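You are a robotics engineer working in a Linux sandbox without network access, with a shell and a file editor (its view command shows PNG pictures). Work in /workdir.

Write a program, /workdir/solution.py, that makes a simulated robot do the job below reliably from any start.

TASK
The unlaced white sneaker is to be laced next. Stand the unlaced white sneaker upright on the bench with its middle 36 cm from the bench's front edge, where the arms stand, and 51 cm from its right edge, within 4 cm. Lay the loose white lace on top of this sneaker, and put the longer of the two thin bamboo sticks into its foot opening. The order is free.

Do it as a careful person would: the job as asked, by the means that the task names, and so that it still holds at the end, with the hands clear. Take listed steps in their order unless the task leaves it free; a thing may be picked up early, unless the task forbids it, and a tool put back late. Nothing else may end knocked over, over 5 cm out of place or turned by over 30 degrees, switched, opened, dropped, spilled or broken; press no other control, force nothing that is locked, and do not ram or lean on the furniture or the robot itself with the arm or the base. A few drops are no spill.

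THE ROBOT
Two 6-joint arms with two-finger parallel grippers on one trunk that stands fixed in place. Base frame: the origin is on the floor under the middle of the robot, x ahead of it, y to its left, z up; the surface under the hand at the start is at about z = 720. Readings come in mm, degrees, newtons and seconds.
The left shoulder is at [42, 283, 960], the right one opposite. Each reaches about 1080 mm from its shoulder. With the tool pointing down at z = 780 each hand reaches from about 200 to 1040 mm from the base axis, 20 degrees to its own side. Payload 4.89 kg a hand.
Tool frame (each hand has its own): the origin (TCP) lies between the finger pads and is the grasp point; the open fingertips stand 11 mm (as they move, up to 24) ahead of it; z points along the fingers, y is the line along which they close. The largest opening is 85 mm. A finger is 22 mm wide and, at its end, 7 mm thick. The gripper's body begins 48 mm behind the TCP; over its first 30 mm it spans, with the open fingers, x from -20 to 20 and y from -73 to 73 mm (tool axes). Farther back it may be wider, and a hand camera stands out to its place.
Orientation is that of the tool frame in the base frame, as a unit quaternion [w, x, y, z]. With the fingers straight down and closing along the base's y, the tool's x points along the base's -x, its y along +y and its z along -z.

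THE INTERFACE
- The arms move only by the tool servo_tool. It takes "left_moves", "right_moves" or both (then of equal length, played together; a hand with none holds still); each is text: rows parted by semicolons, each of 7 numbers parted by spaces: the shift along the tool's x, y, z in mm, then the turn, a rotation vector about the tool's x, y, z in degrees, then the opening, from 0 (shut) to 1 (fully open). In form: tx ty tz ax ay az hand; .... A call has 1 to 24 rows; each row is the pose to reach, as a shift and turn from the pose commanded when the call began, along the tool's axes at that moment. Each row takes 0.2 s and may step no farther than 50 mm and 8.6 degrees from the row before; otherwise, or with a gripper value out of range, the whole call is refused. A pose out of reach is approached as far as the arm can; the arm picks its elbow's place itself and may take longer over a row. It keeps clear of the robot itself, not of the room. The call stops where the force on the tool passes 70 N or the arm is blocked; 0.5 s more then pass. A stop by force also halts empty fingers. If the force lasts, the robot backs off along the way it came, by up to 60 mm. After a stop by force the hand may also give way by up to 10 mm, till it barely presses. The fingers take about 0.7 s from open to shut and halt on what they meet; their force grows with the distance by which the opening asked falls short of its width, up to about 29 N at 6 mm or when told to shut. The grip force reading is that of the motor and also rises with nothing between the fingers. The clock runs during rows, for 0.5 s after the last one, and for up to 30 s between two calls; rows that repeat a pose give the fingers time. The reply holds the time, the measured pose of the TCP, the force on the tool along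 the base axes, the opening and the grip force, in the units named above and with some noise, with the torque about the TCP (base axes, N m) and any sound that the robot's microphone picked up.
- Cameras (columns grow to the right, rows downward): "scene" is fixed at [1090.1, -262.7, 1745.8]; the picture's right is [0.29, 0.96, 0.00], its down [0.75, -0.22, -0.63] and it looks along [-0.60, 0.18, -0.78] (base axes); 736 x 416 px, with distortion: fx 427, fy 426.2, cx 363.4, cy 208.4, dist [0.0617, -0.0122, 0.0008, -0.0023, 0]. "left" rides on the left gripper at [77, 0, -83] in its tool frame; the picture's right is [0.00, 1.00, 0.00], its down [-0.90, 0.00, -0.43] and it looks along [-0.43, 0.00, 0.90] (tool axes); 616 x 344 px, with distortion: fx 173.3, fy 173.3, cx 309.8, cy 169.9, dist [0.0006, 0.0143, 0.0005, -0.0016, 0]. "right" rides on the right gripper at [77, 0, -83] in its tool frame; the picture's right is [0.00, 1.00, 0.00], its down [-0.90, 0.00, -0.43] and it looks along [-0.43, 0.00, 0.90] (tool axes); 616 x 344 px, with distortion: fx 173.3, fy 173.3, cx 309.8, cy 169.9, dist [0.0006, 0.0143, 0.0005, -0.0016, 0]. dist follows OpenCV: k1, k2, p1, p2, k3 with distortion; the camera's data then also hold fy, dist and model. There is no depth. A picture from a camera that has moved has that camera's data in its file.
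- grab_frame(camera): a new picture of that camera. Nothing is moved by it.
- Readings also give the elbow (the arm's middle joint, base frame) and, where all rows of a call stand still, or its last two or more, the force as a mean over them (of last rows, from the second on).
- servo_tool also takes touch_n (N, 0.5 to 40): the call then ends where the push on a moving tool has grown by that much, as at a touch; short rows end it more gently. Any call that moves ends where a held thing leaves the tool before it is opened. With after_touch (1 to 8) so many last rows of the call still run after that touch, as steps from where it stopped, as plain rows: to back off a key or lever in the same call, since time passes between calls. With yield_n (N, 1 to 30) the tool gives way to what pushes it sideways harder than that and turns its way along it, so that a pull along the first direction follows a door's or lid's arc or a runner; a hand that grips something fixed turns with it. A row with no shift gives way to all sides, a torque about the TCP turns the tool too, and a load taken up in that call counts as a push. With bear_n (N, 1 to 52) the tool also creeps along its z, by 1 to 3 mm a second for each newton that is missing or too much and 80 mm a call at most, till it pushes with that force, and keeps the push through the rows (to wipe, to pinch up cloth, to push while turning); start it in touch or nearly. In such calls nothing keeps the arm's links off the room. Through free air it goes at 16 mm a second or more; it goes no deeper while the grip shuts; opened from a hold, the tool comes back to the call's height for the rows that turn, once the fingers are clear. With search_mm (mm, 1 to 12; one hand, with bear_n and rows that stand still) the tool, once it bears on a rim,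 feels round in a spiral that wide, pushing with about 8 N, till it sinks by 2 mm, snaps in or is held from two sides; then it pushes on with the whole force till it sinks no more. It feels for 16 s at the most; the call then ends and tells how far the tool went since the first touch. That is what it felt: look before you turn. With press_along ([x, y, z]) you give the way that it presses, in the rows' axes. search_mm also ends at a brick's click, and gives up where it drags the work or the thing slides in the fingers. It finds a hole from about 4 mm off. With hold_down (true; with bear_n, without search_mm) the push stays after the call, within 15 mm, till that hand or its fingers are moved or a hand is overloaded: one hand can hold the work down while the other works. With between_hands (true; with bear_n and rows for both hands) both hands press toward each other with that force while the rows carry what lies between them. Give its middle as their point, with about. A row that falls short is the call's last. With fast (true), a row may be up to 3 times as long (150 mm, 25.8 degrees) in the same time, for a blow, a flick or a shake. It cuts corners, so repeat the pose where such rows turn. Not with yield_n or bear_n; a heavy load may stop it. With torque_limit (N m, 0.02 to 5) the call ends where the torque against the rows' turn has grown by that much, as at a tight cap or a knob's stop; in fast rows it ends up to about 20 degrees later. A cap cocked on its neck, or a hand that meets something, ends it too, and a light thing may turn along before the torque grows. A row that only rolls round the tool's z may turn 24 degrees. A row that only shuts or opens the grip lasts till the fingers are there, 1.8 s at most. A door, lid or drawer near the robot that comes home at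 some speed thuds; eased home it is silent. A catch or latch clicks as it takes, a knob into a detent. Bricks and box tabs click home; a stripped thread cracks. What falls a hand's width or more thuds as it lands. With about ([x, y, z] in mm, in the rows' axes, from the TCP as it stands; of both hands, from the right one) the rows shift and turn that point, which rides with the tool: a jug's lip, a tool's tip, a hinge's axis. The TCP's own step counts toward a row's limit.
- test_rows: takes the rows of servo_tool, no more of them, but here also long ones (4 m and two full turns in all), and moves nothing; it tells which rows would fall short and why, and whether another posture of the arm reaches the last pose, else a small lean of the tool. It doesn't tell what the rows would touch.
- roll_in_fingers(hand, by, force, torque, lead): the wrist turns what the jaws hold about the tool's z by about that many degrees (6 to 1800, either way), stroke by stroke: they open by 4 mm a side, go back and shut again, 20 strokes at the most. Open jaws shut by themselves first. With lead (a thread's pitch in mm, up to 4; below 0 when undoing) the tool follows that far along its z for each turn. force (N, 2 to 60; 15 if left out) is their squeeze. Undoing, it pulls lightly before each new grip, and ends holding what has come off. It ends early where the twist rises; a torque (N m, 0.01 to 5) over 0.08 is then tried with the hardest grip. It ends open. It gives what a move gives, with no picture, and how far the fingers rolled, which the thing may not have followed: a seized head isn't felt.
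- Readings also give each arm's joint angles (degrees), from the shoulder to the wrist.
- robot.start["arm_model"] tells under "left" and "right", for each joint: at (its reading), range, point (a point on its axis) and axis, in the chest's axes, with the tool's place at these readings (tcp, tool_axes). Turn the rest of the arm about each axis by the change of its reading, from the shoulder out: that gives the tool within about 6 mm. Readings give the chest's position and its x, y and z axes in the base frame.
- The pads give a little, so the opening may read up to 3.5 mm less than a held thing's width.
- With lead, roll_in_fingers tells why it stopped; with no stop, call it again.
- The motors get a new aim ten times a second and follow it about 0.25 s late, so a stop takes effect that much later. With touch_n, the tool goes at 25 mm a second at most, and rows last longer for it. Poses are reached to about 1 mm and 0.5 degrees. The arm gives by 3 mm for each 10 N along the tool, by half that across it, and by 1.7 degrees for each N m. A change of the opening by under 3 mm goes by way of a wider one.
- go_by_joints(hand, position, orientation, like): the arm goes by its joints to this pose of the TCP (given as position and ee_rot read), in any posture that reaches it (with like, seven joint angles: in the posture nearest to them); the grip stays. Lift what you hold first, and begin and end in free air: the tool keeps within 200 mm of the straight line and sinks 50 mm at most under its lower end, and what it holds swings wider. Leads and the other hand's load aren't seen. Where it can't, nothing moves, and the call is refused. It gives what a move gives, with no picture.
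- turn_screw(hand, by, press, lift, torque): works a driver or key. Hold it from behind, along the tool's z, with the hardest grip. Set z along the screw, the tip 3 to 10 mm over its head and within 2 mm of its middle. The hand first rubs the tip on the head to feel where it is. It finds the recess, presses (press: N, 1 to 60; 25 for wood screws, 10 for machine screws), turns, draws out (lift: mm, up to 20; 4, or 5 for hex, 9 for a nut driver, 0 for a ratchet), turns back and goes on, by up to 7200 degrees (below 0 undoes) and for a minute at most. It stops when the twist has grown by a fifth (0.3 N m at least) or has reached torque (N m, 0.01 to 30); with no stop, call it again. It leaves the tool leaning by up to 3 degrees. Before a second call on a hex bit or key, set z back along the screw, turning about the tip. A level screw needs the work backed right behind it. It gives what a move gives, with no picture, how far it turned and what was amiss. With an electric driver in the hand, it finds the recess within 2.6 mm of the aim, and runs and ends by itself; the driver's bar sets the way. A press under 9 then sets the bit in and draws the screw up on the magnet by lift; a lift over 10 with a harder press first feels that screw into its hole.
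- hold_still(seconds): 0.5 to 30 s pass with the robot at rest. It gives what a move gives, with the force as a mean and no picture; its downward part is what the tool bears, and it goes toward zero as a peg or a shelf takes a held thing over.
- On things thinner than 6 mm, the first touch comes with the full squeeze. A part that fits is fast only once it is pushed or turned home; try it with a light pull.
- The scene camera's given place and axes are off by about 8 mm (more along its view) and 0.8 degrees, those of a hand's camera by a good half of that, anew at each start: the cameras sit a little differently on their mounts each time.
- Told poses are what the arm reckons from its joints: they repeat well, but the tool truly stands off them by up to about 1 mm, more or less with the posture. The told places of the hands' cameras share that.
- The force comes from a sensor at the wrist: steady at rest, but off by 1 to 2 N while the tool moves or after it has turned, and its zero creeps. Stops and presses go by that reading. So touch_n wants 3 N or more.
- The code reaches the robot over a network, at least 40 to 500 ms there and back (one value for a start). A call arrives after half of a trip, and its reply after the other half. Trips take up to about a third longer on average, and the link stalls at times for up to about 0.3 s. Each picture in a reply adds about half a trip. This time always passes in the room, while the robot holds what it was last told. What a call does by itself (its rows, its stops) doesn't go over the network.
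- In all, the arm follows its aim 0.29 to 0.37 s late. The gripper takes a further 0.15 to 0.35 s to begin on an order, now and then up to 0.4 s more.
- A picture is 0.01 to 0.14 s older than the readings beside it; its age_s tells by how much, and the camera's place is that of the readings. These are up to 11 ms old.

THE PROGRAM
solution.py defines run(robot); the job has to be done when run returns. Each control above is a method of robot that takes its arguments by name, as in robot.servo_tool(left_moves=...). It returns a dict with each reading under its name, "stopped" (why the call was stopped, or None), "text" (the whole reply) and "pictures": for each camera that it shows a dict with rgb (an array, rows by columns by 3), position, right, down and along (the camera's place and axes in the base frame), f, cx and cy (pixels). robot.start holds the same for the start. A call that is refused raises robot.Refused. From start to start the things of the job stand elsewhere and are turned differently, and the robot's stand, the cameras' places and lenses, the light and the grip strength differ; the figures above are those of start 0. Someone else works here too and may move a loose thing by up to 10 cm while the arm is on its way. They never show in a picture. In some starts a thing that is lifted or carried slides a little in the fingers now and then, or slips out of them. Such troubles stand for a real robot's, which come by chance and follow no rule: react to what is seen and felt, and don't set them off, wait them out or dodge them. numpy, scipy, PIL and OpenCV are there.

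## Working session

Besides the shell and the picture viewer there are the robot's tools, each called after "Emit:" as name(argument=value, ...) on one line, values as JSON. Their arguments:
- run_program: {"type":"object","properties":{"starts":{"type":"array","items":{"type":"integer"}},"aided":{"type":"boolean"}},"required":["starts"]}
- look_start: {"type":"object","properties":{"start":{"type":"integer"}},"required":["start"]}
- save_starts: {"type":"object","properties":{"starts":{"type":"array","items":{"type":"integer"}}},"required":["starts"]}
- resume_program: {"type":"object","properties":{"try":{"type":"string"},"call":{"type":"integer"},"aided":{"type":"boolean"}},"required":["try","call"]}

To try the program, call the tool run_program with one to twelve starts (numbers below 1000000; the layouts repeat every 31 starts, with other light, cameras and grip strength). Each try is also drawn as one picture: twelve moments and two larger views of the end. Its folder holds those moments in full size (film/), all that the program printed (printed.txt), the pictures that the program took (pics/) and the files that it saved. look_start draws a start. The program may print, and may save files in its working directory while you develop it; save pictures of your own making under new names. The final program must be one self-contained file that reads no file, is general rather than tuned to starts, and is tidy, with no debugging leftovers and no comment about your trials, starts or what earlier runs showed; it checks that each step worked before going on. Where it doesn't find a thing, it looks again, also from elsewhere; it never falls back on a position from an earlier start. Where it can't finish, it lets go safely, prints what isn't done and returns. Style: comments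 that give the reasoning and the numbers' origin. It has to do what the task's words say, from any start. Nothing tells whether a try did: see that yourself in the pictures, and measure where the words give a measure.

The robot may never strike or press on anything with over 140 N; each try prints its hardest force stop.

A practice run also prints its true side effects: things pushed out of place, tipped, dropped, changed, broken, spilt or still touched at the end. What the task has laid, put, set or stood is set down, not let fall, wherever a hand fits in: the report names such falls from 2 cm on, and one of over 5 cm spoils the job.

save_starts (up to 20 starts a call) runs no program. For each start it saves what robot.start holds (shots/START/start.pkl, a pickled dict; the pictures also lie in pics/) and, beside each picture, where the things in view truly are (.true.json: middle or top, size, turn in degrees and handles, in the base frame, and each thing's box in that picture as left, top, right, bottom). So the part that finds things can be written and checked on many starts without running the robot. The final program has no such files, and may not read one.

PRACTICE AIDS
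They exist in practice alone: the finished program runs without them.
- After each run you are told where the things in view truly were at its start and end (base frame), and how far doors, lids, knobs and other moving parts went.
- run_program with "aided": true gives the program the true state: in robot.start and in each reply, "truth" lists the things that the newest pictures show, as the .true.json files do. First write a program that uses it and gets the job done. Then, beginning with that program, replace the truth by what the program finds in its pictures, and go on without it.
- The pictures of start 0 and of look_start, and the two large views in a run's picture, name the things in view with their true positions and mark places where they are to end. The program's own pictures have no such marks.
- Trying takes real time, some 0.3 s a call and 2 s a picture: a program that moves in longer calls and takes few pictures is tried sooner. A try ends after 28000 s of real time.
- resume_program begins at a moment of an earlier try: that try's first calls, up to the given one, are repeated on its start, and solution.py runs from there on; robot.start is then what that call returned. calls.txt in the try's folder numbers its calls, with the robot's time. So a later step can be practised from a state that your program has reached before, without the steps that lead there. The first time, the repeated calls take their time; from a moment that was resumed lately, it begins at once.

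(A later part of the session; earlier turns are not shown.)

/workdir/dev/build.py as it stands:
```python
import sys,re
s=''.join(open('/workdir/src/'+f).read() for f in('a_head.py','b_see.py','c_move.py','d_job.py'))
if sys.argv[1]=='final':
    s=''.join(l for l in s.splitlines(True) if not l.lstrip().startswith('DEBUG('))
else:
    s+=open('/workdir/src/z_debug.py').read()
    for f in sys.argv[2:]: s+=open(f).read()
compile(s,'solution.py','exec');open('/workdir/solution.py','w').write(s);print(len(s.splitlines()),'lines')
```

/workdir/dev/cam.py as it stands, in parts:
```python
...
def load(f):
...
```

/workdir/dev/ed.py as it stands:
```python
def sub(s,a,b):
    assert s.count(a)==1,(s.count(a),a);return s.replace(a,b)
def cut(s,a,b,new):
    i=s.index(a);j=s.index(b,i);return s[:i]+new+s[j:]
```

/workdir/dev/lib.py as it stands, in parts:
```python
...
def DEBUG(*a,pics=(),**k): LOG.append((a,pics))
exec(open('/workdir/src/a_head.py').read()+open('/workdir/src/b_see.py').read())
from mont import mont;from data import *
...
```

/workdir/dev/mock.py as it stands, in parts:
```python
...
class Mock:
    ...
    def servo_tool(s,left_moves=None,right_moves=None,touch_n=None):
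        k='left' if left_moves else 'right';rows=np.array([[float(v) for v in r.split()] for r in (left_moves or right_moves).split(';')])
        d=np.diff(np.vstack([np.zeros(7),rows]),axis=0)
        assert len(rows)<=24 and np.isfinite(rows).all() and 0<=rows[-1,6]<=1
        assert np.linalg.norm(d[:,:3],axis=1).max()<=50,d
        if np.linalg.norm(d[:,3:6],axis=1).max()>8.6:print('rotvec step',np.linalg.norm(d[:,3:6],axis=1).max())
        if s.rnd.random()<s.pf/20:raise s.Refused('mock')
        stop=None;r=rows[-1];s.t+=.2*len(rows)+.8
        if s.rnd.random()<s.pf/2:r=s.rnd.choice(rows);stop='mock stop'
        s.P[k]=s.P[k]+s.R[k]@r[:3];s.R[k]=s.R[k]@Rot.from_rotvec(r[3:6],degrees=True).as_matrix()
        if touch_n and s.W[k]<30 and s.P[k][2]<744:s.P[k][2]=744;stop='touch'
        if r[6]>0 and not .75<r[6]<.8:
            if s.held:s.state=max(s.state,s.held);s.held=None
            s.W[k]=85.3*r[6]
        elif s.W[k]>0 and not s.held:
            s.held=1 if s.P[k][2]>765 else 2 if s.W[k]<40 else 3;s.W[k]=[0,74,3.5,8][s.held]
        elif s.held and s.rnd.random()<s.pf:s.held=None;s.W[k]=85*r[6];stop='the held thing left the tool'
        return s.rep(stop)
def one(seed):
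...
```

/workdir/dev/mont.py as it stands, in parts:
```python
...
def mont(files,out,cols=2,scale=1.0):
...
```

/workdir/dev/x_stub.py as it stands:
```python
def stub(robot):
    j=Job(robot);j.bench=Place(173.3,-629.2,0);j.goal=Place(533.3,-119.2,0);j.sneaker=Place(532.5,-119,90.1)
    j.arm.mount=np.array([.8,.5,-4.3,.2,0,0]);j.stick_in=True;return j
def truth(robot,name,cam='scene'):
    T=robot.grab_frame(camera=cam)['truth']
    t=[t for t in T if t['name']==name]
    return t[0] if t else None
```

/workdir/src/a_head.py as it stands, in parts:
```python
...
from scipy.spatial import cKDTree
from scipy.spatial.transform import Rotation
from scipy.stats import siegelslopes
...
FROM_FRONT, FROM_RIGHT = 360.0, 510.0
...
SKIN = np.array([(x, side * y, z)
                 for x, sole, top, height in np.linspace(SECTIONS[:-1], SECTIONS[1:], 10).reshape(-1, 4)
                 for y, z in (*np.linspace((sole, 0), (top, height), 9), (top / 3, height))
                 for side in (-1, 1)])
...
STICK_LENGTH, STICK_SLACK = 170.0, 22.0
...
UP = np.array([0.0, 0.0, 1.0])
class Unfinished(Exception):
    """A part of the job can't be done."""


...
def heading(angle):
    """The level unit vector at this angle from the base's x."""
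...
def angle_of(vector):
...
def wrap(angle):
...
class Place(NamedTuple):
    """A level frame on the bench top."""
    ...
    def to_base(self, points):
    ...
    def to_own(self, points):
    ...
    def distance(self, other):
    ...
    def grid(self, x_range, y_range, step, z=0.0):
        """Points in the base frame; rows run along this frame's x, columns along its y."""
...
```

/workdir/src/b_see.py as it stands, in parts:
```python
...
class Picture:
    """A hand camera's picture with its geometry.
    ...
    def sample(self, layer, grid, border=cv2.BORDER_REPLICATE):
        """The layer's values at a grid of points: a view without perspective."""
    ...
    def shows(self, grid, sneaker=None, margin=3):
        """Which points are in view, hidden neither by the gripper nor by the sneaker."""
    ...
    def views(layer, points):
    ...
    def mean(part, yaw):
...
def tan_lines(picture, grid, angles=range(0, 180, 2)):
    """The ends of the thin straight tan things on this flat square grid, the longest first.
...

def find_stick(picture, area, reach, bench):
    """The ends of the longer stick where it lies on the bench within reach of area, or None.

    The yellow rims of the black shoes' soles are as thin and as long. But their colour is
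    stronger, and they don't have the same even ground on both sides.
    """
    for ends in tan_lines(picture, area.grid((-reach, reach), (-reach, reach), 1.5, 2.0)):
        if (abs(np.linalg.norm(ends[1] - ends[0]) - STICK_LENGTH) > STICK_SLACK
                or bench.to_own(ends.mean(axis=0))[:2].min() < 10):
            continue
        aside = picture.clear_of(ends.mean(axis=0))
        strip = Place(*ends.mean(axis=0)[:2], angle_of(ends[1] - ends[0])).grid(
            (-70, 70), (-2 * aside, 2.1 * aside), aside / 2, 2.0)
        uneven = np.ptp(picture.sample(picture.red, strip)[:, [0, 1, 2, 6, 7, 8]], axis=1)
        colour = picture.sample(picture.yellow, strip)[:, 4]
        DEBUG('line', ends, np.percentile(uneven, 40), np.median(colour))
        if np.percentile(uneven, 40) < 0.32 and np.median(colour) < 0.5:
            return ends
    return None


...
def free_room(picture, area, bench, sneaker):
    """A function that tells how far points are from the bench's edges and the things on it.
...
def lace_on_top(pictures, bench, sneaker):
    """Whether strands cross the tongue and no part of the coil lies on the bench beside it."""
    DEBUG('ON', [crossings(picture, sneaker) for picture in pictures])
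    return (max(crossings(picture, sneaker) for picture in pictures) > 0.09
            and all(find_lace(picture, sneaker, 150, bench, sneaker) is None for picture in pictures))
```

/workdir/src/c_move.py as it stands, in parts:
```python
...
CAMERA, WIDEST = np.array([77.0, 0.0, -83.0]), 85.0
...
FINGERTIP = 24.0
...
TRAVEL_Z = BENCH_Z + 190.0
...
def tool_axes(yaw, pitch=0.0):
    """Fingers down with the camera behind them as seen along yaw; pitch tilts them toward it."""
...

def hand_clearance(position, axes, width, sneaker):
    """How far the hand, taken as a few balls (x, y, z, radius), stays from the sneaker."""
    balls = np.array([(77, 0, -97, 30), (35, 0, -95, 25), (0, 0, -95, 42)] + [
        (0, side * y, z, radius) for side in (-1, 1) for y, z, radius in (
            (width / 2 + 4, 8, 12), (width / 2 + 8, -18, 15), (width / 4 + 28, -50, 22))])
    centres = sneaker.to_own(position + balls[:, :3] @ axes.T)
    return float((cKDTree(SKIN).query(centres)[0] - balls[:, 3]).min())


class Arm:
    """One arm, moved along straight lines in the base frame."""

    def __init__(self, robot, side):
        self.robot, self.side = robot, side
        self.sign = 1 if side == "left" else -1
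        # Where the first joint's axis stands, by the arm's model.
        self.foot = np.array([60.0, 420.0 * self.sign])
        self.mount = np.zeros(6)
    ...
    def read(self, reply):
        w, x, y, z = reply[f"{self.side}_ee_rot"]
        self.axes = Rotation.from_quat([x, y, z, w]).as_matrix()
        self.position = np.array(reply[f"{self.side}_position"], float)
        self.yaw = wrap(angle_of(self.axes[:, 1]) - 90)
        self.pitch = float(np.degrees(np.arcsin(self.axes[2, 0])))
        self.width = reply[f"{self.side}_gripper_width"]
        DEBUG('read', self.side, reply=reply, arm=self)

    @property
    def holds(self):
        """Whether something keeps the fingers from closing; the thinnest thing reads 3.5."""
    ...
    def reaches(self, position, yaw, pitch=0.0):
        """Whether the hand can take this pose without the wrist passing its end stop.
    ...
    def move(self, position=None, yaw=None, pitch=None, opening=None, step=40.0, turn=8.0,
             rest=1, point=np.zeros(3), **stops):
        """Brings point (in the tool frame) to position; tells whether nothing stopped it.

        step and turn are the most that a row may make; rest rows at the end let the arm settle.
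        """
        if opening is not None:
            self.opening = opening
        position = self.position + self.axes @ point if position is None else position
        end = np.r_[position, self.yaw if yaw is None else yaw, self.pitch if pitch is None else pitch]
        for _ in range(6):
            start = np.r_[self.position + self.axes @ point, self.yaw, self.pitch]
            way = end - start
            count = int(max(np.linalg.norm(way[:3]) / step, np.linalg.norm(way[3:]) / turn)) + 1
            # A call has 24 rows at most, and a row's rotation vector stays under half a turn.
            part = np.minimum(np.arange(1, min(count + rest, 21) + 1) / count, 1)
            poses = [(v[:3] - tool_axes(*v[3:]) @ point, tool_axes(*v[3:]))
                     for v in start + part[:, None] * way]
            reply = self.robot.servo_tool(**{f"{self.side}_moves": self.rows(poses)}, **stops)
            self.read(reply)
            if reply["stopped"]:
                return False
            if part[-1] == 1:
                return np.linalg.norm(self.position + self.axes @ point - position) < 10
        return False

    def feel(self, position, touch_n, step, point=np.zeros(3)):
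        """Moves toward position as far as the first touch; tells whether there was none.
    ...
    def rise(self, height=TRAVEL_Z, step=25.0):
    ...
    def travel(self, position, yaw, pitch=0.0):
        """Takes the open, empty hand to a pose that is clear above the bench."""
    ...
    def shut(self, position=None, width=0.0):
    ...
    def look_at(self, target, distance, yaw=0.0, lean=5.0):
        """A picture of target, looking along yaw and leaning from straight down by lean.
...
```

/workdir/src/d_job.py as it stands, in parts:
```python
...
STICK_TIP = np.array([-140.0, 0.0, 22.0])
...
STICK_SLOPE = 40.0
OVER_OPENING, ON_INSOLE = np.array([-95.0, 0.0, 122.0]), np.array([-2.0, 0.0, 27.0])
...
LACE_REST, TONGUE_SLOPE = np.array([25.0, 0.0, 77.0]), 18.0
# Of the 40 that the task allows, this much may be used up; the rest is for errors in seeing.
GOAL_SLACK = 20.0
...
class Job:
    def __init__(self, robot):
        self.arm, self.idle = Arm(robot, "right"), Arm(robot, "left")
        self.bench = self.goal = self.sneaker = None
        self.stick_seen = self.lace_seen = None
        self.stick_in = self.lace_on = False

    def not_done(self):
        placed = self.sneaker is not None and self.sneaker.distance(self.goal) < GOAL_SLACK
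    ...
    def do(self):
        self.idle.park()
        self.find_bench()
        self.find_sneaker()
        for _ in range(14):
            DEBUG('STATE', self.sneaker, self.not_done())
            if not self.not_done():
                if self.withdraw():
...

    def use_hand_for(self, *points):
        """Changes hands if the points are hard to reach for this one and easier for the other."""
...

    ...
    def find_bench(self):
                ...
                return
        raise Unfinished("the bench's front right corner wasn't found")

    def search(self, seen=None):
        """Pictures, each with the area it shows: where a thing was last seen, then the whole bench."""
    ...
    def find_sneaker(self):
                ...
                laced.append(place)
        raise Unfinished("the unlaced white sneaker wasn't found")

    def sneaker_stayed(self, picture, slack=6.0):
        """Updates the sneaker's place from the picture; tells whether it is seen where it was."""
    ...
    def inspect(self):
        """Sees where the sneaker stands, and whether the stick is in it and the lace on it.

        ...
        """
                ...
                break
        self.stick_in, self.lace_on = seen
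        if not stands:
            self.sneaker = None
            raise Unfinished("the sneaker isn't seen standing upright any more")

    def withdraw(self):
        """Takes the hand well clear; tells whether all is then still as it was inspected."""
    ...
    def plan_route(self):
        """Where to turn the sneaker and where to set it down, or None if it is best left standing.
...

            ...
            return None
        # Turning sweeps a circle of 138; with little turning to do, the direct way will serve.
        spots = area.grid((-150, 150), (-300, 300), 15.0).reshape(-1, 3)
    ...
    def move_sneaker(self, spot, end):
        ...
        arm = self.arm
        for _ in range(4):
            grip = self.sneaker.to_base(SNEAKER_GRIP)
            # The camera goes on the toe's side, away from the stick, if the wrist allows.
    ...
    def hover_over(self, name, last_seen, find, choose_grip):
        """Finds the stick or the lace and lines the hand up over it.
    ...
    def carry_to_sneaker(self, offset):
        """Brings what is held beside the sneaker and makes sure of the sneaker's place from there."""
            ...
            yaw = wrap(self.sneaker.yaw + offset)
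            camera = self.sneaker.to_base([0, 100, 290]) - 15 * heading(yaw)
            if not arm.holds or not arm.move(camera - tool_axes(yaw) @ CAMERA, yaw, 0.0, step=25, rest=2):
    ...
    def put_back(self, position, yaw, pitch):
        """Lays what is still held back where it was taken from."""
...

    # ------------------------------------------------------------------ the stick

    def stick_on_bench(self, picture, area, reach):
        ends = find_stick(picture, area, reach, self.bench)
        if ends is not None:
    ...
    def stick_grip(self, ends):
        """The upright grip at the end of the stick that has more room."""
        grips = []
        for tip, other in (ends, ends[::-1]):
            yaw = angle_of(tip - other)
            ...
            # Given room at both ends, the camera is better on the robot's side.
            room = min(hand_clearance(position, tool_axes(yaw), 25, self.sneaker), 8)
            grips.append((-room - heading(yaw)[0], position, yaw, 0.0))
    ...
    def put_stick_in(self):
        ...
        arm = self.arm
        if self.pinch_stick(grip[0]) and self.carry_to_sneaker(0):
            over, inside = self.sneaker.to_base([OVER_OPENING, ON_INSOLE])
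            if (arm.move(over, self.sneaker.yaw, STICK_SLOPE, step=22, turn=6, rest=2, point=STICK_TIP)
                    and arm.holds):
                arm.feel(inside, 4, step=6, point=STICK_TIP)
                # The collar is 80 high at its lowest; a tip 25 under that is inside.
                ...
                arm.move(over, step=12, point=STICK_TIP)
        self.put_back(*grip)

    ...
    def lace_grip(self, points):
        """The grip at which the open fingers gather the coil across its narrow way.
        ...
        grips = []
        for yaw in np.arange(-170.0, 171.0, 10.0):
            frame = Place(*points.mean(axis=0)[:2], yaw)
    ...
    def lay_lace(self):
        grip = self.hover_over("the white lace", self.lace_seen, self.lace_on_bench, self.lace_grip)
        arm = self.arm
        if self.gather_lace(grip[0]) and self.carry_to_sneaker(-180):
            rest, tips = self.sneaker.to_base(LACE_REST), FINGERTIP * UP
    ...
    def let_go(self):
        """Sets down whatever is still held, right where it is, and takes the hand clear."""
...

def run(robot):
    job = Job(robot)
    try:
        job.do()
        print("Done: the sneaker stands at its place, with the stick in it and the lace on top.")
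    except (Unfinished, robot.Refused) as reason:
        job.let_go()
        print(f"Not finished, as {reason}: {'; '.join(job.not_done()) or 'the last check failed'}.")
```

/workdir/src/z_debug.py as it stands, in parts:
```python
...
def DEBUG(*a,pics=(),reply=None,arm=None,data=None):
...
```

```bash
cd /workdir && cat > /tmp/e.py <<'E'
import sys;sys.path.insert(0,'dev')
from ed import *
s=open('src/c_move.py').read()
s=cut(s,"def hand_clearance","class Arm",'''class Grip(NamedTuple):
    """A pose of the hand at which its fingers, opened to width, go round a thing."""
    position: np.ndarray
    yaw: float
    pitch: float
    width: float

    @property
    def hover(self):
        """Where the hand takes its last look before it goes in along its fingers."""
        return self.position - 120 * tool_axes(self.yaw, self.pitch)[:, 2]

    def clearance(self, sneaker):
        """How far the hand, taken as a few balls (x, y, z, radius), stays from the sneaker."""
        balls = np.array([(77, 0, -97, 30), (35, 0, -95, 25), (0, 0, -95, 42)] + [
            (0, side * y, z, radius) for side in (-1, 1) for y, z, radius in (
                (self.width / 2 + 4, 8, 12), (self.width / 2 + 8, -18, 15),
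                (self.width / 4 + 28, -50, 22))])
        centres = self.position + balls[:, :3] @ tool_axes(self.yaw, self.pitch).T
        return float((cdist(sneaker.to_own(centres), SKIN) - balls[:, 3:]).min())


''')
s=sub(s,'''        self.width = reply[f"{self.side}_gripper_width"]\n''','''        self.width = reply[f"{self.side}_gripper_width"]
        self.push = -float(self.axes[:, 2] @ reply[f"{self.side}_ft_force"])\n''')
s=sub(s,'''            if part[-1] == 1:
                return np.linalg.norm(self.position + self.axes @ point - position) < 10
        return False
''','''            if part[-1] == 1 and np.linalg.norm(self.position + self.axes @ point - position) < 10:
                return True
        return False
''')
s=sub(s,"        for _ in range(6):\n            start","        for _ in range(4):\n            start")
open('src/c_move.py','w').write(s)
s=open('src/a_head.py').read()
s=sub(s,"from scipy.spatial.transform","from scipy.spatial.distance import cdist\nfrom scipy.spatial.transform")
open('src/a_head.py','w').write(s)
E
python3 /tmp/e.py; grep "^GRIP" runs/017_start12/log.txt | sed -n '3,8p'; grep -A6 "^GRIP" runs/017_start12/log.txt | tail -7 | cut -c1-100; awk '/^    def plan_route/{p=1} /^    def let_go/{p=0} p' src/d_job.py | grep -n "def " 
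```

```text
GRIP -8.184 [483.7 106.3 744. ] -79.375 0.0
GRIP -8.181 [484.3 105.1 744. ] -79.552 0.0
GRIP 6.518 [508.5  26.  744. ] -90.452 0.0
GRIP 7.294 [509.1  24.8 744. ] -90.576 0.0
GRIP 5.825 [508.5  26.5 744. ] -90.297 0.0
GRIP 6.851 [509.   24.5 744. ] -90.576 0.0
GRIP 5.960 [508.7  25.5 744. ] -90.475 0.0
  r t447.1 [508.3  25.7 864.3] y-91 p0 w85.2 F[ 0.1  0.1 -0.1] 
  r t448.8 [508.4  25.7 863.4] y-91 p0 w21.1 F[ 0.2 -0.2  0.1] 
  r t454.1 [509.   26.9 756.7] y-91 p0 w21.1 F[-0.6 -0.3  1.1] stopped in row 9 (right hand): the fo
  r t455.2 [508.8  26.7 756.6] y-91 p0 w21.1 F[0.2 0.5 0.4] stopped in row 2 (right hand): the force
  r t457.5 [509.6  26.3 910. ] y-91 p0 w21.1 F[-0.7  0.2 -0.2] 
  r t460.1 [ 691.  -151.9  940.9] y-35 p27 w85.2 F[ 0.6 -1.3  0.9] 
1:    def plan_route(self):
18:        def cost(place):
36:    def move_sneaker(self, spot, end):
71:    def hover_over(self, name, last_seen, find, choose_grip):
96:    def best_grip(self, grips):
104:    def carry_to_sneaker(self, offset):
118:    def put_back(self, position, yaw, pitch):
130:    def stick_on_bench(self, picture, area, reach):
136:    def stick_grip(self, ends):
147:    def pinch_stick(self, position):
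155:    def put_stick_in(self):
174:    def lace_on_bench(self, picture, area, reach):
180:    def lace_grip(self, points):
200:    def gather_lace(self, position):
213:    def lay_lace(self):
```

```bash
cd /workdir && cat > /tmp/e.py <<'E'
import sys;sys.path.insert(0,'dev')
from ed import *
s=open('src/d_job.py').read()
s=sub(s,"        self.stick_in = self.lace_on = False\n","        self.stick_in = self.lace_on = False\n        self.failed_grips = []\n")
s=cut(s,"    def plan_route","        # Turning sweeps",'''    def plan_route(self, keep_off=None):
        """Where to turn the sneaker and where to set it down, or None if it is best left standing.

        The toe is to point left: along the bench, either wrist can line the stick and the lace
        up with it. The sneaker goes as near to its place as there is room. If one of those two
        lies there, or keep_off is a grip that it must leave free, it goes the rest of the way later.
        """
        off = self.sneaker.distance(self.goal)
        may_stay = keep_off is None and (65 < self.sneaker.yaw < 115 or self.lace_on)
        if may_stay and off < GOAL_SLACK:
            return None
        area = Place(*self.bench.to_base([220, FROM_RIGHT + 60, 0])[:2])
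        picture = self.arm.look_at(area.origin, 540)
        self.sneaker_stayed(picture)
        room = free_room(picture, area, self.bench, self.sneaker)
        sole = SKIN[SKIN[:, 2] == 0]
        sole = np.vstack([sole, sole / 2])

        def cost(place):
            lack = max(0.0, 12 - room(place.to_base(sole)).min())
            if keep_off is not None:
                lack += max(0.0, 25 - keep_off.clearance(place))
            return place.distance(self.goal) + 0.2 * abs(place.yaw - 90) + 20 * lack

        shifts = (0, -7, 7, -14, 14, -30, 30, -50, 50, -80, 80, -120, 120, -170, 170)
        end = min((Place(self.goal.x + dx, self.goal.y + dy, yaw)
                   for dx in shifts for dy in shifts for yaw in (90, 75, 105)), key=cost)
        DEBUG('END', end, cost(end))
        if may_stay and off < end.distance(self.goal) + 5:
            return None
''')
s=cut(s,"    def hover_over","    def carry_to_sneaker",'''    def hover_over(self, name, last_seen, find, grips_for):
        """Finds the stick or the lace and lines the hand up over it; gives the grip as seen from there."""
        for picture, area in self.search(last_seen):
            points, grip = find(picture, area, 380), None
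            for _ in range(6):
                if points is None:
                    break
                area = Place(*points.mean(axis=0)[:2])
                if grip is None:
                    self.use_hand_for(area.origin, self.sneaker.origin)
                before, grip = grip, self.best_grip(grips_for(points), grip)
                if grip.clearance(self.sneaker) < 3:
                    self.move_sneaker(*self.plan_route(grip))
                    self.inspect()
                    picture, grip = self.arm.look_at(area.origin, 350), None
                elif before is not None and np.linalg.norm(grip.hover - before.hover) < 25:
                    self.arm.move(grip.hover, grip.yaw, grip.pitch, grip.width / WIDEST, rest=2)
                    return grip
                else:
                    self.arm.travel(np.r_[grip.hover[:2], TRAVEL_Z], grip.yaw, grip.pitch)
                    self.arm.move(grip.hover, step=25)
                    picture = self.arm.picture()
                points = find(picture, area, 200)
        raise Unfinished(f"{name} wasn't found")

    def best_grip(self, choices, chosen=None):
        """The best of (cost, grip) that the hand reaches with 10 to spare.

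        A lack of room counts against a grip, and so does having failed with it. A small bonus
        keeps the hand from swinging round to a grip that is just as good as the chosen one.
        """
        def alike(grip, other):
            return np.linalg.norm(grip.position - other.position) < 20 and abs(grip.yaw - other.yaw) < 25

        def rating(choice):
            cost, grip = choice
            return (cost - min(grip.clearance(self.sneaker), 8)
                    + 5 * sum(alike(grip, failed) for failed in self.failed_grips)
                    - 2 * (chosen is not None and alike(grip, chosen)))

        for _, grip in sorted(choices, key=rating):
            if self.arm.reaches(grip.position - 10 * UP, grip.yaw, grip.pitch):
                DEBUG('GRIP', _, grip.clearance(self.sneaker), *grip[:3])
                return grip
        raise Unfinished("a thing lies out of reach")

''')
s=cut(s,"    def put_back","    # ------------------------------------------------------------------ the stick",'''    def put_back(self, grip):
        """Lays what is still held back where it was taken from."""
        arm = self.arm
        if arm.holds:
            if np.linalg.norm(arm.position - grip.position) > 10:
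                arm.rise()
                arm.move(np.r_[grip.position[:2], TRAVEL_Z], grip.yaw, grip.pitch, step=25)
                arm.feel(grip.position, 6, step=10)
            arm.move(opening=grip.width / WIDEST, rest=3)

''')
s=cut(s,"    def stick_grip","        if self.pinch_stick",'''    @staticmethod
    def stick_grips(ends):
        """(cost, grip) for either end; the camera is better on the robot's side, off the clutter."""
        for tip, other in (ends, ends[::-1]):
            yaw = angle_of(tip - other)
            position = ends.mean(axis=0) + STICK_LENGTH / 2 * heading(yaw) - tool_axes(yaw) @ STICK_TIP
            yield -heading(yaw)[0], Grip(position, yaw, 0.0, 21.0)

    def pinch_stick(self, grip):
        """The stick is only 4 thick, so the fingertips feel for the bench and shut right there."""
        arm = self.arm
        return (arm.feel(grip.position + 8 * UP, 6, step=15)
                and not arm.feel(grip.position - 6 * UP, 4, step=1.5)
                and arm.shut() and arm.width < 7)

    def put_stick_in(self):
        grip = self.hover_over("the longer stick", self.stick_seen, self.stick_on_bench, self.stick_grips)
        arm = self.arm
''')
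s=sub(s,"        if self.pinch_stick(grip[0]) and self.carry_to_sneaker(0):","        if not self.pinch_stick(grip):\n            self.failed_grips.append(grip)\n        elif self.carry_to_sneaker(0):")
s=sub(s,"        if self.gather_lace(grip[0]) and self.carry_to_sneaker(-180):","        if not self.gather_lace(grip):\n            self.failed_grips.append(grip)\n        elif self.carry_to_sneaker(-180):")
s=s.replace("self.put_back(*grip)","self.put_back(grip)").replace("self.lace_grip)","self.lace_grips)")
s=sub(s,'''    def lace_grip(self, points):
        """The grip at which the open fingers gather the coil across its narrow way.
''','''    @staticmethod
    def lace_grips(points):
        """(cost, grip) all round; the open fingers best gather the coil across its narrow way.
''')
s=sub(s,"        grips = []\n        for yaw in np.arange","        for yaw in np.arange")
s=cut(s,"                room = min(hand_clearance","    def lay_lace",'''                yield cost + 0.08 * abs(pitch), Grip(position, yaw, pitch, WIDEST)

    def gather_lace(self, grip):
        """Sweeps the whole coil together; a turn left hanging would pull it off the sneaker.

        The fingertips come forward as they shut, most of it early. The hand follows that arc step
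        by step and a little late, so that they just brush the bench once they are at the coil.
        If they push with more than 5 N, as on a strand, it eases off; the arm gives 1 mm for 4 N.
        """
        arm = self.arm
        if not arm.feel(grip.position, 8, step=15):
            return False
        free, depth = arm.push, 1.0
        for opening in (0.8, 0.7, 0.6, 0.5, 0.35):
            arm.move(grip.position + (11 * opening ** 3 + depth) * arm.axes[:, 2], opening=opening)
            depth -= max(arm.push - free - 5, 0) / 4
        return arm.shut(grip.position + depth * arm.axes[:, 2])

''')
s=sub(s,"self.sneaker.to_base([0, 100, 290])","self.sneaker.to_base([0, 125, 290])")
open('src/d_job.py','w').write(s)
s=open('src/b_see.py').read()
s=sub(s,"for picture in pictures) > 0.09","for picture in pictures) > 0.07")
open('src/b_see.py','w').write(s)
E
python3 /tmp/e.py; cat > dev/x_drop.py <<'E'
def _run(robot):
    j=stub(robot);j.stick_in=False
    rnd=np.random.default_rng(SEED);mv=Arm.move;todo=list(DROPS)
    def move(self,position=None,yaw=None,pitch=None,*a,**k):
        if todo and pitch==STICK_SLOPE:
            f=todo.pop(0);p0=self.position+self.axes@STICK_TIP
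            mv(self,p0+f*(position-p0),yaw,pitch*f,**k);mv(self,opening=.1);self.opening=0;mv(self)
            t=truth(robot,'bamboo lacing stick');print('drop',f,t and (j.sneaker.to_own(t['centre']),wrap(t['yaw']-j.sneaker.yaw)))
            return False
        return mv(self,position,yaw,pitch,*a,**k)
    Arm.move=move
    j.find_bench=j.find_sneaker=lambda:None
    try: j.do();print('DONE')
    except Unfinished as e: print('UNF',e,j.not_done())
E
echo "SEED=0;DROPS=[.2,.45,.6,.75]" > /tmp/p.py; python3 dev/build.py dev && python3 dev/mock.py 4 && python3 dev/build.py dev dev/x_stub.py /tmp/p.py dev/x_drop.py; awk '/STATE.*\["the stick/{exit} /^  r/{l=$0} END{print l}' runs/017_start14/log.txt; sed -n '44,52p' runs/017_start14/calls.txt | tr '\n' ';'
```

```text
1083 lines
Not finished, as too many attempts failed: the lace isn't on the sneaker.
rounds 14
Not finished, as the unlaced white sneaker wasn't found: the sneaker isn't at its place; the stick isn't in the foot opening; the lace isn't on the sneaker.
rounds 0
Not finished, as mock: the lace isn't on the sneaker.
rounds 10
Not finished, as too many attempts failed: the lace isn't on the sneaker.
rounds 14
1105 lines
  r t88.4 [ 527.7 -133.6  992.5] y35 p-17 w85.1 F[  9.2 -11.1  -4.8] 
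44 84.7 s servo_tool;45 84.8 s grab_frame;46 88.4 s servo_tool;47 88.5 s grab_frame;48 91.4 s servo_tool;49 91.6 s grab_frame;50 92.3 s test_rows;51 95.3 s servo_tool;52 96.8 s servo_tool;
```

```bash
cd /workdir && sed -i 's/2 if s.W\[k\]<40 else 3/2 if s.W[k]<25 else 3/' dev/mock.py && python3 dev/build.py dev && python3 dev/mock.py 1 && python3 dev/build.py dev dev/x_stub.py /tmp/p.py dev/x_drop.py
```

```text
1083 lines
Done: the sneaker stands at its place, with the stick in it and the lace on top.
rounds 4
1105 lines
```

Emit:
resume_program(try="017_start14", call=47, aided=true)

```text
start 14: the program ran to its end; ended at 355 s after 144 calls; force stops 0; side effects: lacing stick was dropped, not set down; bamboo lacing stick was let fall 17 cm into its place; picture: runs/022_start14/film.png
truly, at the start (base frame, mm): unlaced white sneaker middle [339.0, 28.0, 773.0], turned -139.0 degrees; workbench top [535.0, -20.0, 720.0], turned -90.0 degrees; white lace middle [351.0, -257.0, 727.0]; bamboo lacing stick middle [570.0, 125.0, 722.0], turned 65.0 degrees; striped lace middle [679.0, 297.0, 750.0]; white sneaker middle [691.0, 245.0, 773.0], turned -54.0 degrees; shoe cleaner spray trigger middle [509.0, -531.0, 900.0], turned to -0.0 degrees (shut 0.0, open 20.0); blue palm brush middle [849.0, 232.0, 735.0], turned -65.0 degrees; sponge middle [550.0, -450.0, 736.0]; brown dusting brush middle [705.0, -385.0, 737.0], turned -2.0 degrees; cream polishing rag middle [722.0, -133.0, 726.0], its own corners [[643.0, -107.0, 723.0], [645.0, -108.0, 729.0], [794.0, -97.0, 729.0], [792.0, -94.0, 723.0]], 55% lying open; black canvas shoe middle [818.0, 60.0, 764.0], turned -6.0 degrees; black lace middle [881.0, 161.0, 742.0]; shoe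 cleaner spray middle [520.0, -560.0, 832.0], turned -70.0 degrees
truly, at the end (base frame, mm): unlaced white sneaker middle [534.0, -119.0, 776.0], turned 90.0 degrees; workbench top [535.0, -20.0, 720.0], turned -90.0 degrees; white lace middle [351.0, -257.0, 727.0]; bamboo lacing stick middle [530.0, -198.0, 722.0], turned -72.0 degrees
truly, parts that move: shoe cleaner spray trigger turns from 0 (shut) to 20 (open) degrees: -0 at the start, -0 to -0 on the way, -0 at the end
drop 0.2 (array([ 59.4, 100.6,   2. ]), 0.034797258072160275)
drop 0.45 (array([-23.2,  68.8,   2. ]), 179.97974975833688)
drop 0.6 (array([-67.8,  51.3,   2. ]), -177.53985957875722)
UNF the longer stick wasn't found ["the stick isn't in the foot opening", "the lace isn't on the sneaker"]
rounds 5
```

```bash
cd /workdir && python3 dev/sum.py 022; grep "^END\|^GRIP" runs/022_start14/log.txt
```

```text
14 R L |KC R g66/0 g65/0 t24 t24 on[0.015,0.022] |KC g-90/0 g-90/0 t24 t24 on[0.014,0.019] |KC g91/0 on[0.024,0.013] g90/0 g91/0 t24 t24 on[0.016,0.022] |SKC on[0.018,0.018] |KC
GRIP -0.409 36.139 [543.   73.8 744. ] 65.808 0.0
GRIP -0.415 37.828 [546.   74.5 744. ] 65.431 0.0
GRIP -0.003 23.381 [430.1  -7.8 744. ] -89.778 0.0
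GRIP 0.000 21.709 [432.5  -6.  744. ] -90.038 0.0
GRIP 0.008 -13.108 [ 462.9 -197.5  744. ] 90.514 0.0
END Place(x=563.3, y=-119.2, yaw=105) 33.0
GRIP 0.006 29.128 [ 463.1 -195.8  744. ] 90.350 0.0
GRIP 0.010 29.056 [ 463.7 -197.   744. ] 90.623 0.0
END Place(x=533.3, y=-119.2, yaw=90) 0.0
```

```bash
cd /workdir && cat > /tmp/e.py <<'E'
import sys;sys.path.insert(0,'dev')
from ed import *
s=open('src/a_head.py').read()
s=sub(s,'''    """A part of the job can't be done."""
''','''    """The job can't go on."""


class Missing(Exception):
    """The stick or the lace can't be got; the rest of the job can still be done."""
''')
open('src/a_head.py','w').write(s)
s=open('src/d_job.py').read()
s=sub(s,"        self.failed_grips = []\n","        self.failed_grips = []\n        # Whether the thing being fetched may lie right against the sneaker, hidden by it.\n        self.astray = False\n")
s=cut(s,"        for _ in range(14):","    def use_hand_for",'''        given_up = []
        # Three steps and a last look do the job; the other rounds are for what goes wrong.
        for _ in range(20):
            DEBUG('STATE', self.sneaker, self.not_done())
            steps = [step for step, done in ((self.put_stick_in, self.stick_in), (self.lay_lace, self.lace_on))
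                     if not done and step not in given_up]
            if route := self.plan_route():
                self.move_sneaker(*route)
            elif steps:
                try:
                    steps[0]()
                except Missing as reason:
                    print(reason)
                    given_up.append(steps[0])
                    self.astray = False
            elif self.withdraw():
                return
            self.inspect()
        raise Unfinished("Too many attempts failed.")

''')
s=sub(s,"        if may_stay and off < GOAL_SLACK:","        if may_stay and (off < GOAL_SLACK or self.astray):")
s=sub(s,'''        self.stick_in, self.lace_on = seen
''','''        if (seen | expected).sum() > self.count_seen:
            pass
        self.stick_in, self.lace_on = seen
''') if 0 else s
s=sub(s,"        for picture, area in self.search(last_seen):\n","        for picture, area in self.search_and_uncover(last_seen):\n")
s=sub(s,"""                    self.move_sneaker(*self.plan_route(grip))
                    self.inspect()
""","""                    self.make_room(grip)
""")
s=sub(s,"    def hover_over(",'''    def make_room(self, grip):
        self.move_sneaker(*self.plan_route(grip))
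        self.inspect()
        self.astray = True

    def search_and_uncover(self, last_seen):
        """The search, and then once more with the sneaker moved off the place where it stands."""
        yield from self.search(last_seen)
        covered = self.sneaker
        self.make_room(Grip(covered.origin + FINGERTIP * UP, covered.yaw, 0.0, WIDEST))
        yield from self.search(covered)

    def hover_over(''')
s=sub(s,'''raise Unfinished(f"{name} wasn't found")''','''raise Missing(f"The {name} wasn't found.")''')
s=sub(s,'hover_over("the longer stick"','hover_over("longer stick"');s=sub(s,'hover_over("the white lace"','hover_over("white lace"')
s=sub(s,'raise Unfinished("a thing lies out of reach")','raise Missing("A thing lies out of reach.")')
s=sub(s,'''"the bench's front right corner wasn't found"''','''"The bench's front right corner wasn't found."''')
s=sub(s,'''"the unlaced white sneaker wasn't found"''','''"The unlaced white sneaker wasn't found."''')
s=sub(s,'''"the sneaker isn't seen standing upright any more"''','''"The sneaker isn't seen standing upright any more."''')
s=sub(s,"find_stick(picture, area, reach, self.bench)","find_stick(picture, area, reach, self.bench, self.sneaker)")
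s=s[:s.index("def run(robot):")]+'''def run(robot):
    job = Job(robot)
    try:
        job.do()
    except (Unfinished, robot.Refused) as reason:
        print(reason)
        job.let_go()
    if job.not_done():
        print(f"Not finished: {'; '.join(job.not_done())}.")
    else:
        print("Done: the sneaker stands at its place, with the stick in it and the lace on top.")
'''
# a thing that has left its place is astray until it is seen in or on the sneaker
s=sub(s,'''        arm = self.arm
        if not arm.rise(step=14):''','''        arm, self.astray = self.arm, True
        if not arm.rise(step=14):''')
s=sub(s,"            arm.move(opening=grip.width / WIDEST, rest=3)\n","            arm.move(opening=grip.width / WIDEST, rest=3)\n            self.astray = False\n")
s=sub(s,"        self.stick_in, self.lace_on = seen\n","        self.astray &= not (seen > self.last_inspected).any()\n        self.stick_in, self.lace_on = self.last_inspected = seen\n")
s=sub(s,"        self.stick_in = self.lace_on = False\n","        self.stick_in, self.lace_on = self.last_inspected = False, False\n")
s=cut(s,"            over, inside = self.sneaker","                arm.feel(inside",'''            # It is tilted beside the sneaker, so that its tip can't catch the tongue.
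            beside, over, inside = self.sneaker.to_base([OVER_OPENING + (0, BESIDE, 0), OVER_OPENING, ON_INSOLE])
            if (arm.move(beside, self.sneaker.yaw, STICK_SLOPE, step=25, turn=6, rest=0, point=STICK_TIP)
                    and arm.move(over, step=25, rest=2, point=STICK_TIP) and arm.holds):
''')
s=sub(s,"[0, 125, 290]","[0, BESIDE, 290]")
s=sub(s,"# Of the 40 that","# From this far beside the sneaker's middle line, the camera sees it past what the hand holds.\nBESIDE = 120.0\n# Of the 40 that")
open('src/d_job.py','w').write(s)
s=open('src/b_see.py').read()
s=sub(s,"def find_stick(picture, area, reach, bench):","def find_stick(picture, area, reach, bench, sneaker):")
s=sub(s,"        if np.percentile(uneven, 40) < 0.32 and np.median(colour) < 0.5:\n","        if (np.percentile(uneven, 40) < 0.32 and np.median(colour) < 0.5\n                and picture.shows(strip, sneaker)[:, 4].mean() > 0.6):\n")
open('src/b_see.py','w').write(s)
E
python3 /tmp/e.py; cat > dev/x_drop.py <<'E'
def _run(robot):
    j=stub(robot);j.stick_in=False
    mv=Arm.move;todo=list(DROPS)
    def move(self,position=None,yaw=None,pitch=None,*a,**k):
        if todo and pitch is None and k.get('point') is STICK_TIP and k.get('rest')==2:
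            f=todo.pop(0);p0=self.position+self.axes@STICK_TIP
            mv(self,p0+f*(position-p0),**k);mv(self,opening=.1);self.opening=0;mv(self)
            t=truth(robot,'bamboo lacing stick') or truth(robot,'bamboo lacing stick',self.side);print('drop',f,t and (j.sneaker.to_own(t['centre']),round(wrap(t['yaw']-j.sneaker.yaw))))
            return False
        return mv(self,position,yaw,pitch,*a,**k)
    Arm.move=move
    j.find_bench=j.find_sneaker=lambda:None
    try: j.do();print('END',j.not_done())
    except Unfinished as e: print('UNF',e,j.not_done())
E
echo "DROPS=[.58,.7,.8]" > /tmp/p.py; python3 dev/build.py dev && python3 dev/mock.py 4 && python3 dev/build.py dev dev/x_stub.py /tmp/p.py dev/x_drop.py
```

```text
1113 lines
Done: the sneaker stands at its place, with the stick in it and the lace on top.
rounds 4
The unlaced white sneaker wasn't found.
Not finished: the sneaker isn't at its place; the stick isn't in the foot opening; the lace isn't on the sneaker.
rounds 0
Done: the sneaker stands at its place, with the stick in it and the lace on top.
rounds 5
Done: the sneaker stands at its place, with the stick in it and the lace on top.
rounds 7
1135 lines
```

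Emit:
resume_program(try="017_start14", call=47, aided=true)

```text
start 14: the program ran to its end; ended at 556 s after 244 calls; force stops 2, the hardest at 70 N; side effects: none; picture: runs/023_start14/film.png
truly, at the start (base frame, mm): unlaced white sneaker middle [339.0, 28.0, 773.0], turned -139.0 degrees; workbench top [535.0, -20.0, 720.0], turned -90.0 degrees; white lace middle [351.0, -257.0, 727.0]; bamboo lacing stick middle [570.0, 125.0, 722.0], turned 65.0 degrees; striped lace middle [679.0, 297.0, 750.0]; white sneaker middle [691.0, 245.0, 773.0], turned -54.0 degrees; shoe cleaner spray trigger middle [509.0, -531.0, 900.0], turned to -0.0 degrees (shut 0.0, open 20.0); blue palm brush middle [849.0, 232.0, 735.0], turned -65.0 degrees; sponge middle [550.0, -450.0, 736.0]; brown dusting brush middle [705.0, -385.0, 737.0], turned -2.0 degrees; cream polishing rag middle [722.0, -133.0, 726.0], its own corners [[643.0, -107.0, 723.0], [645.0, -108.0, 729.0], [794.0, -97.0, 729.0], [792.0, -94.0, 723.0]], 55% lying open; black canvas shoe middle [818.0, 60.0, 764.0], turned -6.0 degrees; black lace middle [881.0, 161.0, 742.0]; shoe cleaner spray middle [520.0, -560.0, 832.0], turned -70.0 degrees
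truly, at the end (base frame, mm): unlaced white sneaker middle [532.0, -119.0, 773.0], turned 89.0 degrees; workbench top [535.0, -20.0, 720.0], turned -90.0 degrees; white lace middle [538.0, -94.0, 804.0]; bamboo lacing stick middle [534.0, -192.0, 792.0], turned 90.0 degrees; cream polishing rag middle [722.0, -133.0, 726.0], its own corners [[643.0, -107.0, 723.0], [645.0, -108.0, 729.0], [794.0, -97.0, 729.0], [792.0, -94.0, 723.0]], 55% lying open; black canvas shoe middle [757.0, -32.0, 764.0], turned 169.0 degrees; shoe cleaner spray trigger middle [509.0, -531.0, 900.0], turned to -0.0 degrees (shut 0.0, open 20.0)
truly, parts that move: shoe cleaner spray trigger turns from 0 (shut) to 20 (open) degrees: -0 at the start, -0 to -0 on the way, -0 at the end
drop 0.58 (array([-209. ,   50.1,    2. ]), 0)
drop 0.7 (array([-197.4,   60.7,    5. ]), -175)
drop 0.8 (array([-140.4,   39.1,    2. ]), 15)
END []
rounds 7
```

```bash
cd /workdir && python3 dev/sum.py 023; grep "^END\|^GRIP" runs/023_start14/log.txt
```

```text
14 R L |KC R g66/0 g65/0 t24 t24 on[0.017,0.016] |KC on[0.017,0.026] g-90/0 g-90/0 t24 t24 on[0.027,0.019] |SKC g-98/0 on[0.020,0.016] g-98/0 g-98/0 t24 t24 on[0.015,0.022] |KC g105/0 g105/0 t24 t24 on[0.016,0.025] |C g-30/0 g-30/0 STOP(4 (right hand): the force on the tool passed its limit at 70 N (t) STOP(1 (right hand): the force on the tool passed its limit at 70 N (t) on[0.017,0.015] |C g-40/0 g-40/0 t97 t97 on[0.187,0.137] |
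GRIP -0.411 36.103 [543.3  73.6 744. ] 65.714 0.0
GRIP -0.415 38.054 [546.1  75.2 744. ] 65.476 0.0
END Place(x=413.299, y=-69.2, yaw=75) 133.0
GRIP -0.001 41.822 [ 477.9 -258.7  744. ] -89.926 0.0
GRIP 0.004 44.080 [ 480.2 -257.7  744. ] -90.256 0.0
GRIP 0.145 -0.388 [ 311.8 -190.1  744. ] -98.343 0.0
END Place(x=533.3, y=-119.2, yaw=90) 0.0
GRIP 0.135 135.252 [ 311.1 -188.5  744. ] -97.775 0.0
GRIP 0.145 132.600 [ 314.1 -190.2  744. ] -98.378 0.0
GRIP 0.259 26.405 [ 506.5 -312.   744. ] 105.069 0.0
GRIP 0.260 28.929 [ 507.6 -314.6  744. ] 105.113 0.0
GRIP 16.522 109.392 [ 348.5 -255.8  744. ] -30.0 0.0
GRIP 17.008 107.718 [ 350.2 -256.   744. ] -30.0 0.0
GRIP 13.481 102.315 [ 348.2 -255.2  744. ] -40.0 0.0
GRIP 12.905 98.780 [ 351.9 -256.1  744. ] -40.0 0.0
```

```bash
cd /workdir && grep "^  r" runs/023_start14/log.txt | grep -B6 -A5 "passed its" | cut -c1-90; awk '/^STATE/{c++} c==2' runs/023_start14/log.txt | awk '/^END/{exit} 1' | grep "PIC\|line" | tr '\n' ' ' | cut -c1-1500
```

```text
  r t469.5 [ 350.6 -256.2  744.1] y-30 p0 w84.8 F[0.4 0.5 0.2] 
  r t471.4 [ 349.5 -256.3  737.1] y-30 p-0 w68.0 F[0.6 0.7 0.8] 
  r t472.6 [ 350.7 -255.2  739.4] y-30 p-0 w57.9 F[0.3 0.  0.1] 
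  r t474.6 [ 350.9 -255.9  741.2] y-30 p-0 w48.8 F[0.4 1.5 2.1] 
  r t476.5 [ 350.3 -256.6  742.1] y-30 p-0 w42.4 F[1.2 0.7 3.2] 
  r t478.4 [ 349.4 -256.2  743.6] y-30 p-0 w30.1 F[-1.1  0.7  7.8] 
  r t479.7 [ 348.9 -256.3  746.2] y-30 p0 w12.0 F[-1.6  0.8 11.1] stopped in row 4 (right 
  r t480.4 [ 349.3 -256.2  745.1] y-30 p0 w12.0 F[-1.9 -0.1 -0.7] stopped in row 1 (right 
  r t482.6 [ 350.3 -256.2  744.2] y-30 p0 w85.1 F[ 0.   0.2 -0.3] 
  r t485.1 [ 349.7 -256.9  910.2] y-30 p0 w85.1 F[ 0.1  0.2 -1.5] 
  r t487.9 [ 643.6 -207.2  941.4] y-35 p27 w85.1 F[0.5 0.7 0.9] 
  r t491.6 [ 525.8 -133.4  992.2] y35 p-17 w85.1 F[ 5.4 -5.5 -3.3] 
  r t494.4 [ 391.3 -256.7 1035.5] y-0 p-0 w85.1 F[ 2.  -3.2 -1.6] 
  PIC 6 line [[726.  106.7 722. ]  [898.5 106.4 722. ]] 1.492 0.356   PIC 7   PIC 8 line [[704.4  30.3 722. ]  [868.   -0.7 722. ]] 0.791 0.510   PIC 9   PIC 10   PIC 11   PIC 12   PIC 13   PIC 14   PIC 15   PIC 16   PIC 17   PIC 18   PIC 19 line [[ 633.4 -594.1  722. ]  [ 645.4 -440.1  722. ]] 0.875 0.458   PIC 20   PIC 21 
```

```bash
cd /workdir && cat > /tmp/s.py <<'E'
import sys;sys.path.insert(0,'/workdir/dev')
from lib import *
import pickle
P=pickle.load(open('/workdir/runs/023_start14/views.pkl','rb'));V=[]
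for k in (4,5,6,7,9,12,14,19):
    p=Picture(*P[k]);A=Place(482,-328);g=A.grid((-150,150),(-150,150),1.0,2.0)
    V.append(p.sample(p.data['rgb'],g))
    print(k,[(e.mean(0)[:2].round(),round(np.linalg.norm(e[1]-e[0]))) for e in tan_lines(p,A.grid((-150,150),(-150,150),1.5,2.0))][:4])
mont(V,'/tmp/a.png',4,1)
E
python3 /tmp/s.py
```

```text
4 [(array([ 527., -210.]), 48), (array([ 598., -214.]), 63), (array([ 566., -263.]), 36), (array([ 575., -188.]), 18)]
5 [(array([ 479., -331.]), 132), (array([ 520., -206.]), 53), (array([ 535., -257.]), 33), (array([ 499., -215.]), 27)]
6 [(array([ 478., -315.]), 170), (array([ 570., -203.]), 45), (array([ 495., -202.]), 41), (array([ 580., -429.]), 26)]
7 [(array([ 477., -312.]), 164), (array([ 564., -431.]), 101), (array([ 509., -449.]), 54), (array([ 584., -426.]), 23)]
9 [(array([ 477., -299.]), 140), (array([ 559., -421.]), 83), (array([ 508., -445.]), 65)]
12 [(array([ 478., -275.]), 92), (array([ 581., -430.]), 51), (array([ 547., -227.]), 17)]
14 [(array([ 478., -294.]), 143), (array([ 505., -442.]), 63), (array([ 629., -453.]), 27), (array([ 520., -413.]), 23)]
19 [(array([ 477., -300.]), 137), (array([ 511., -443.]), 69), (array([ 629., -453.]), 27)]
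```

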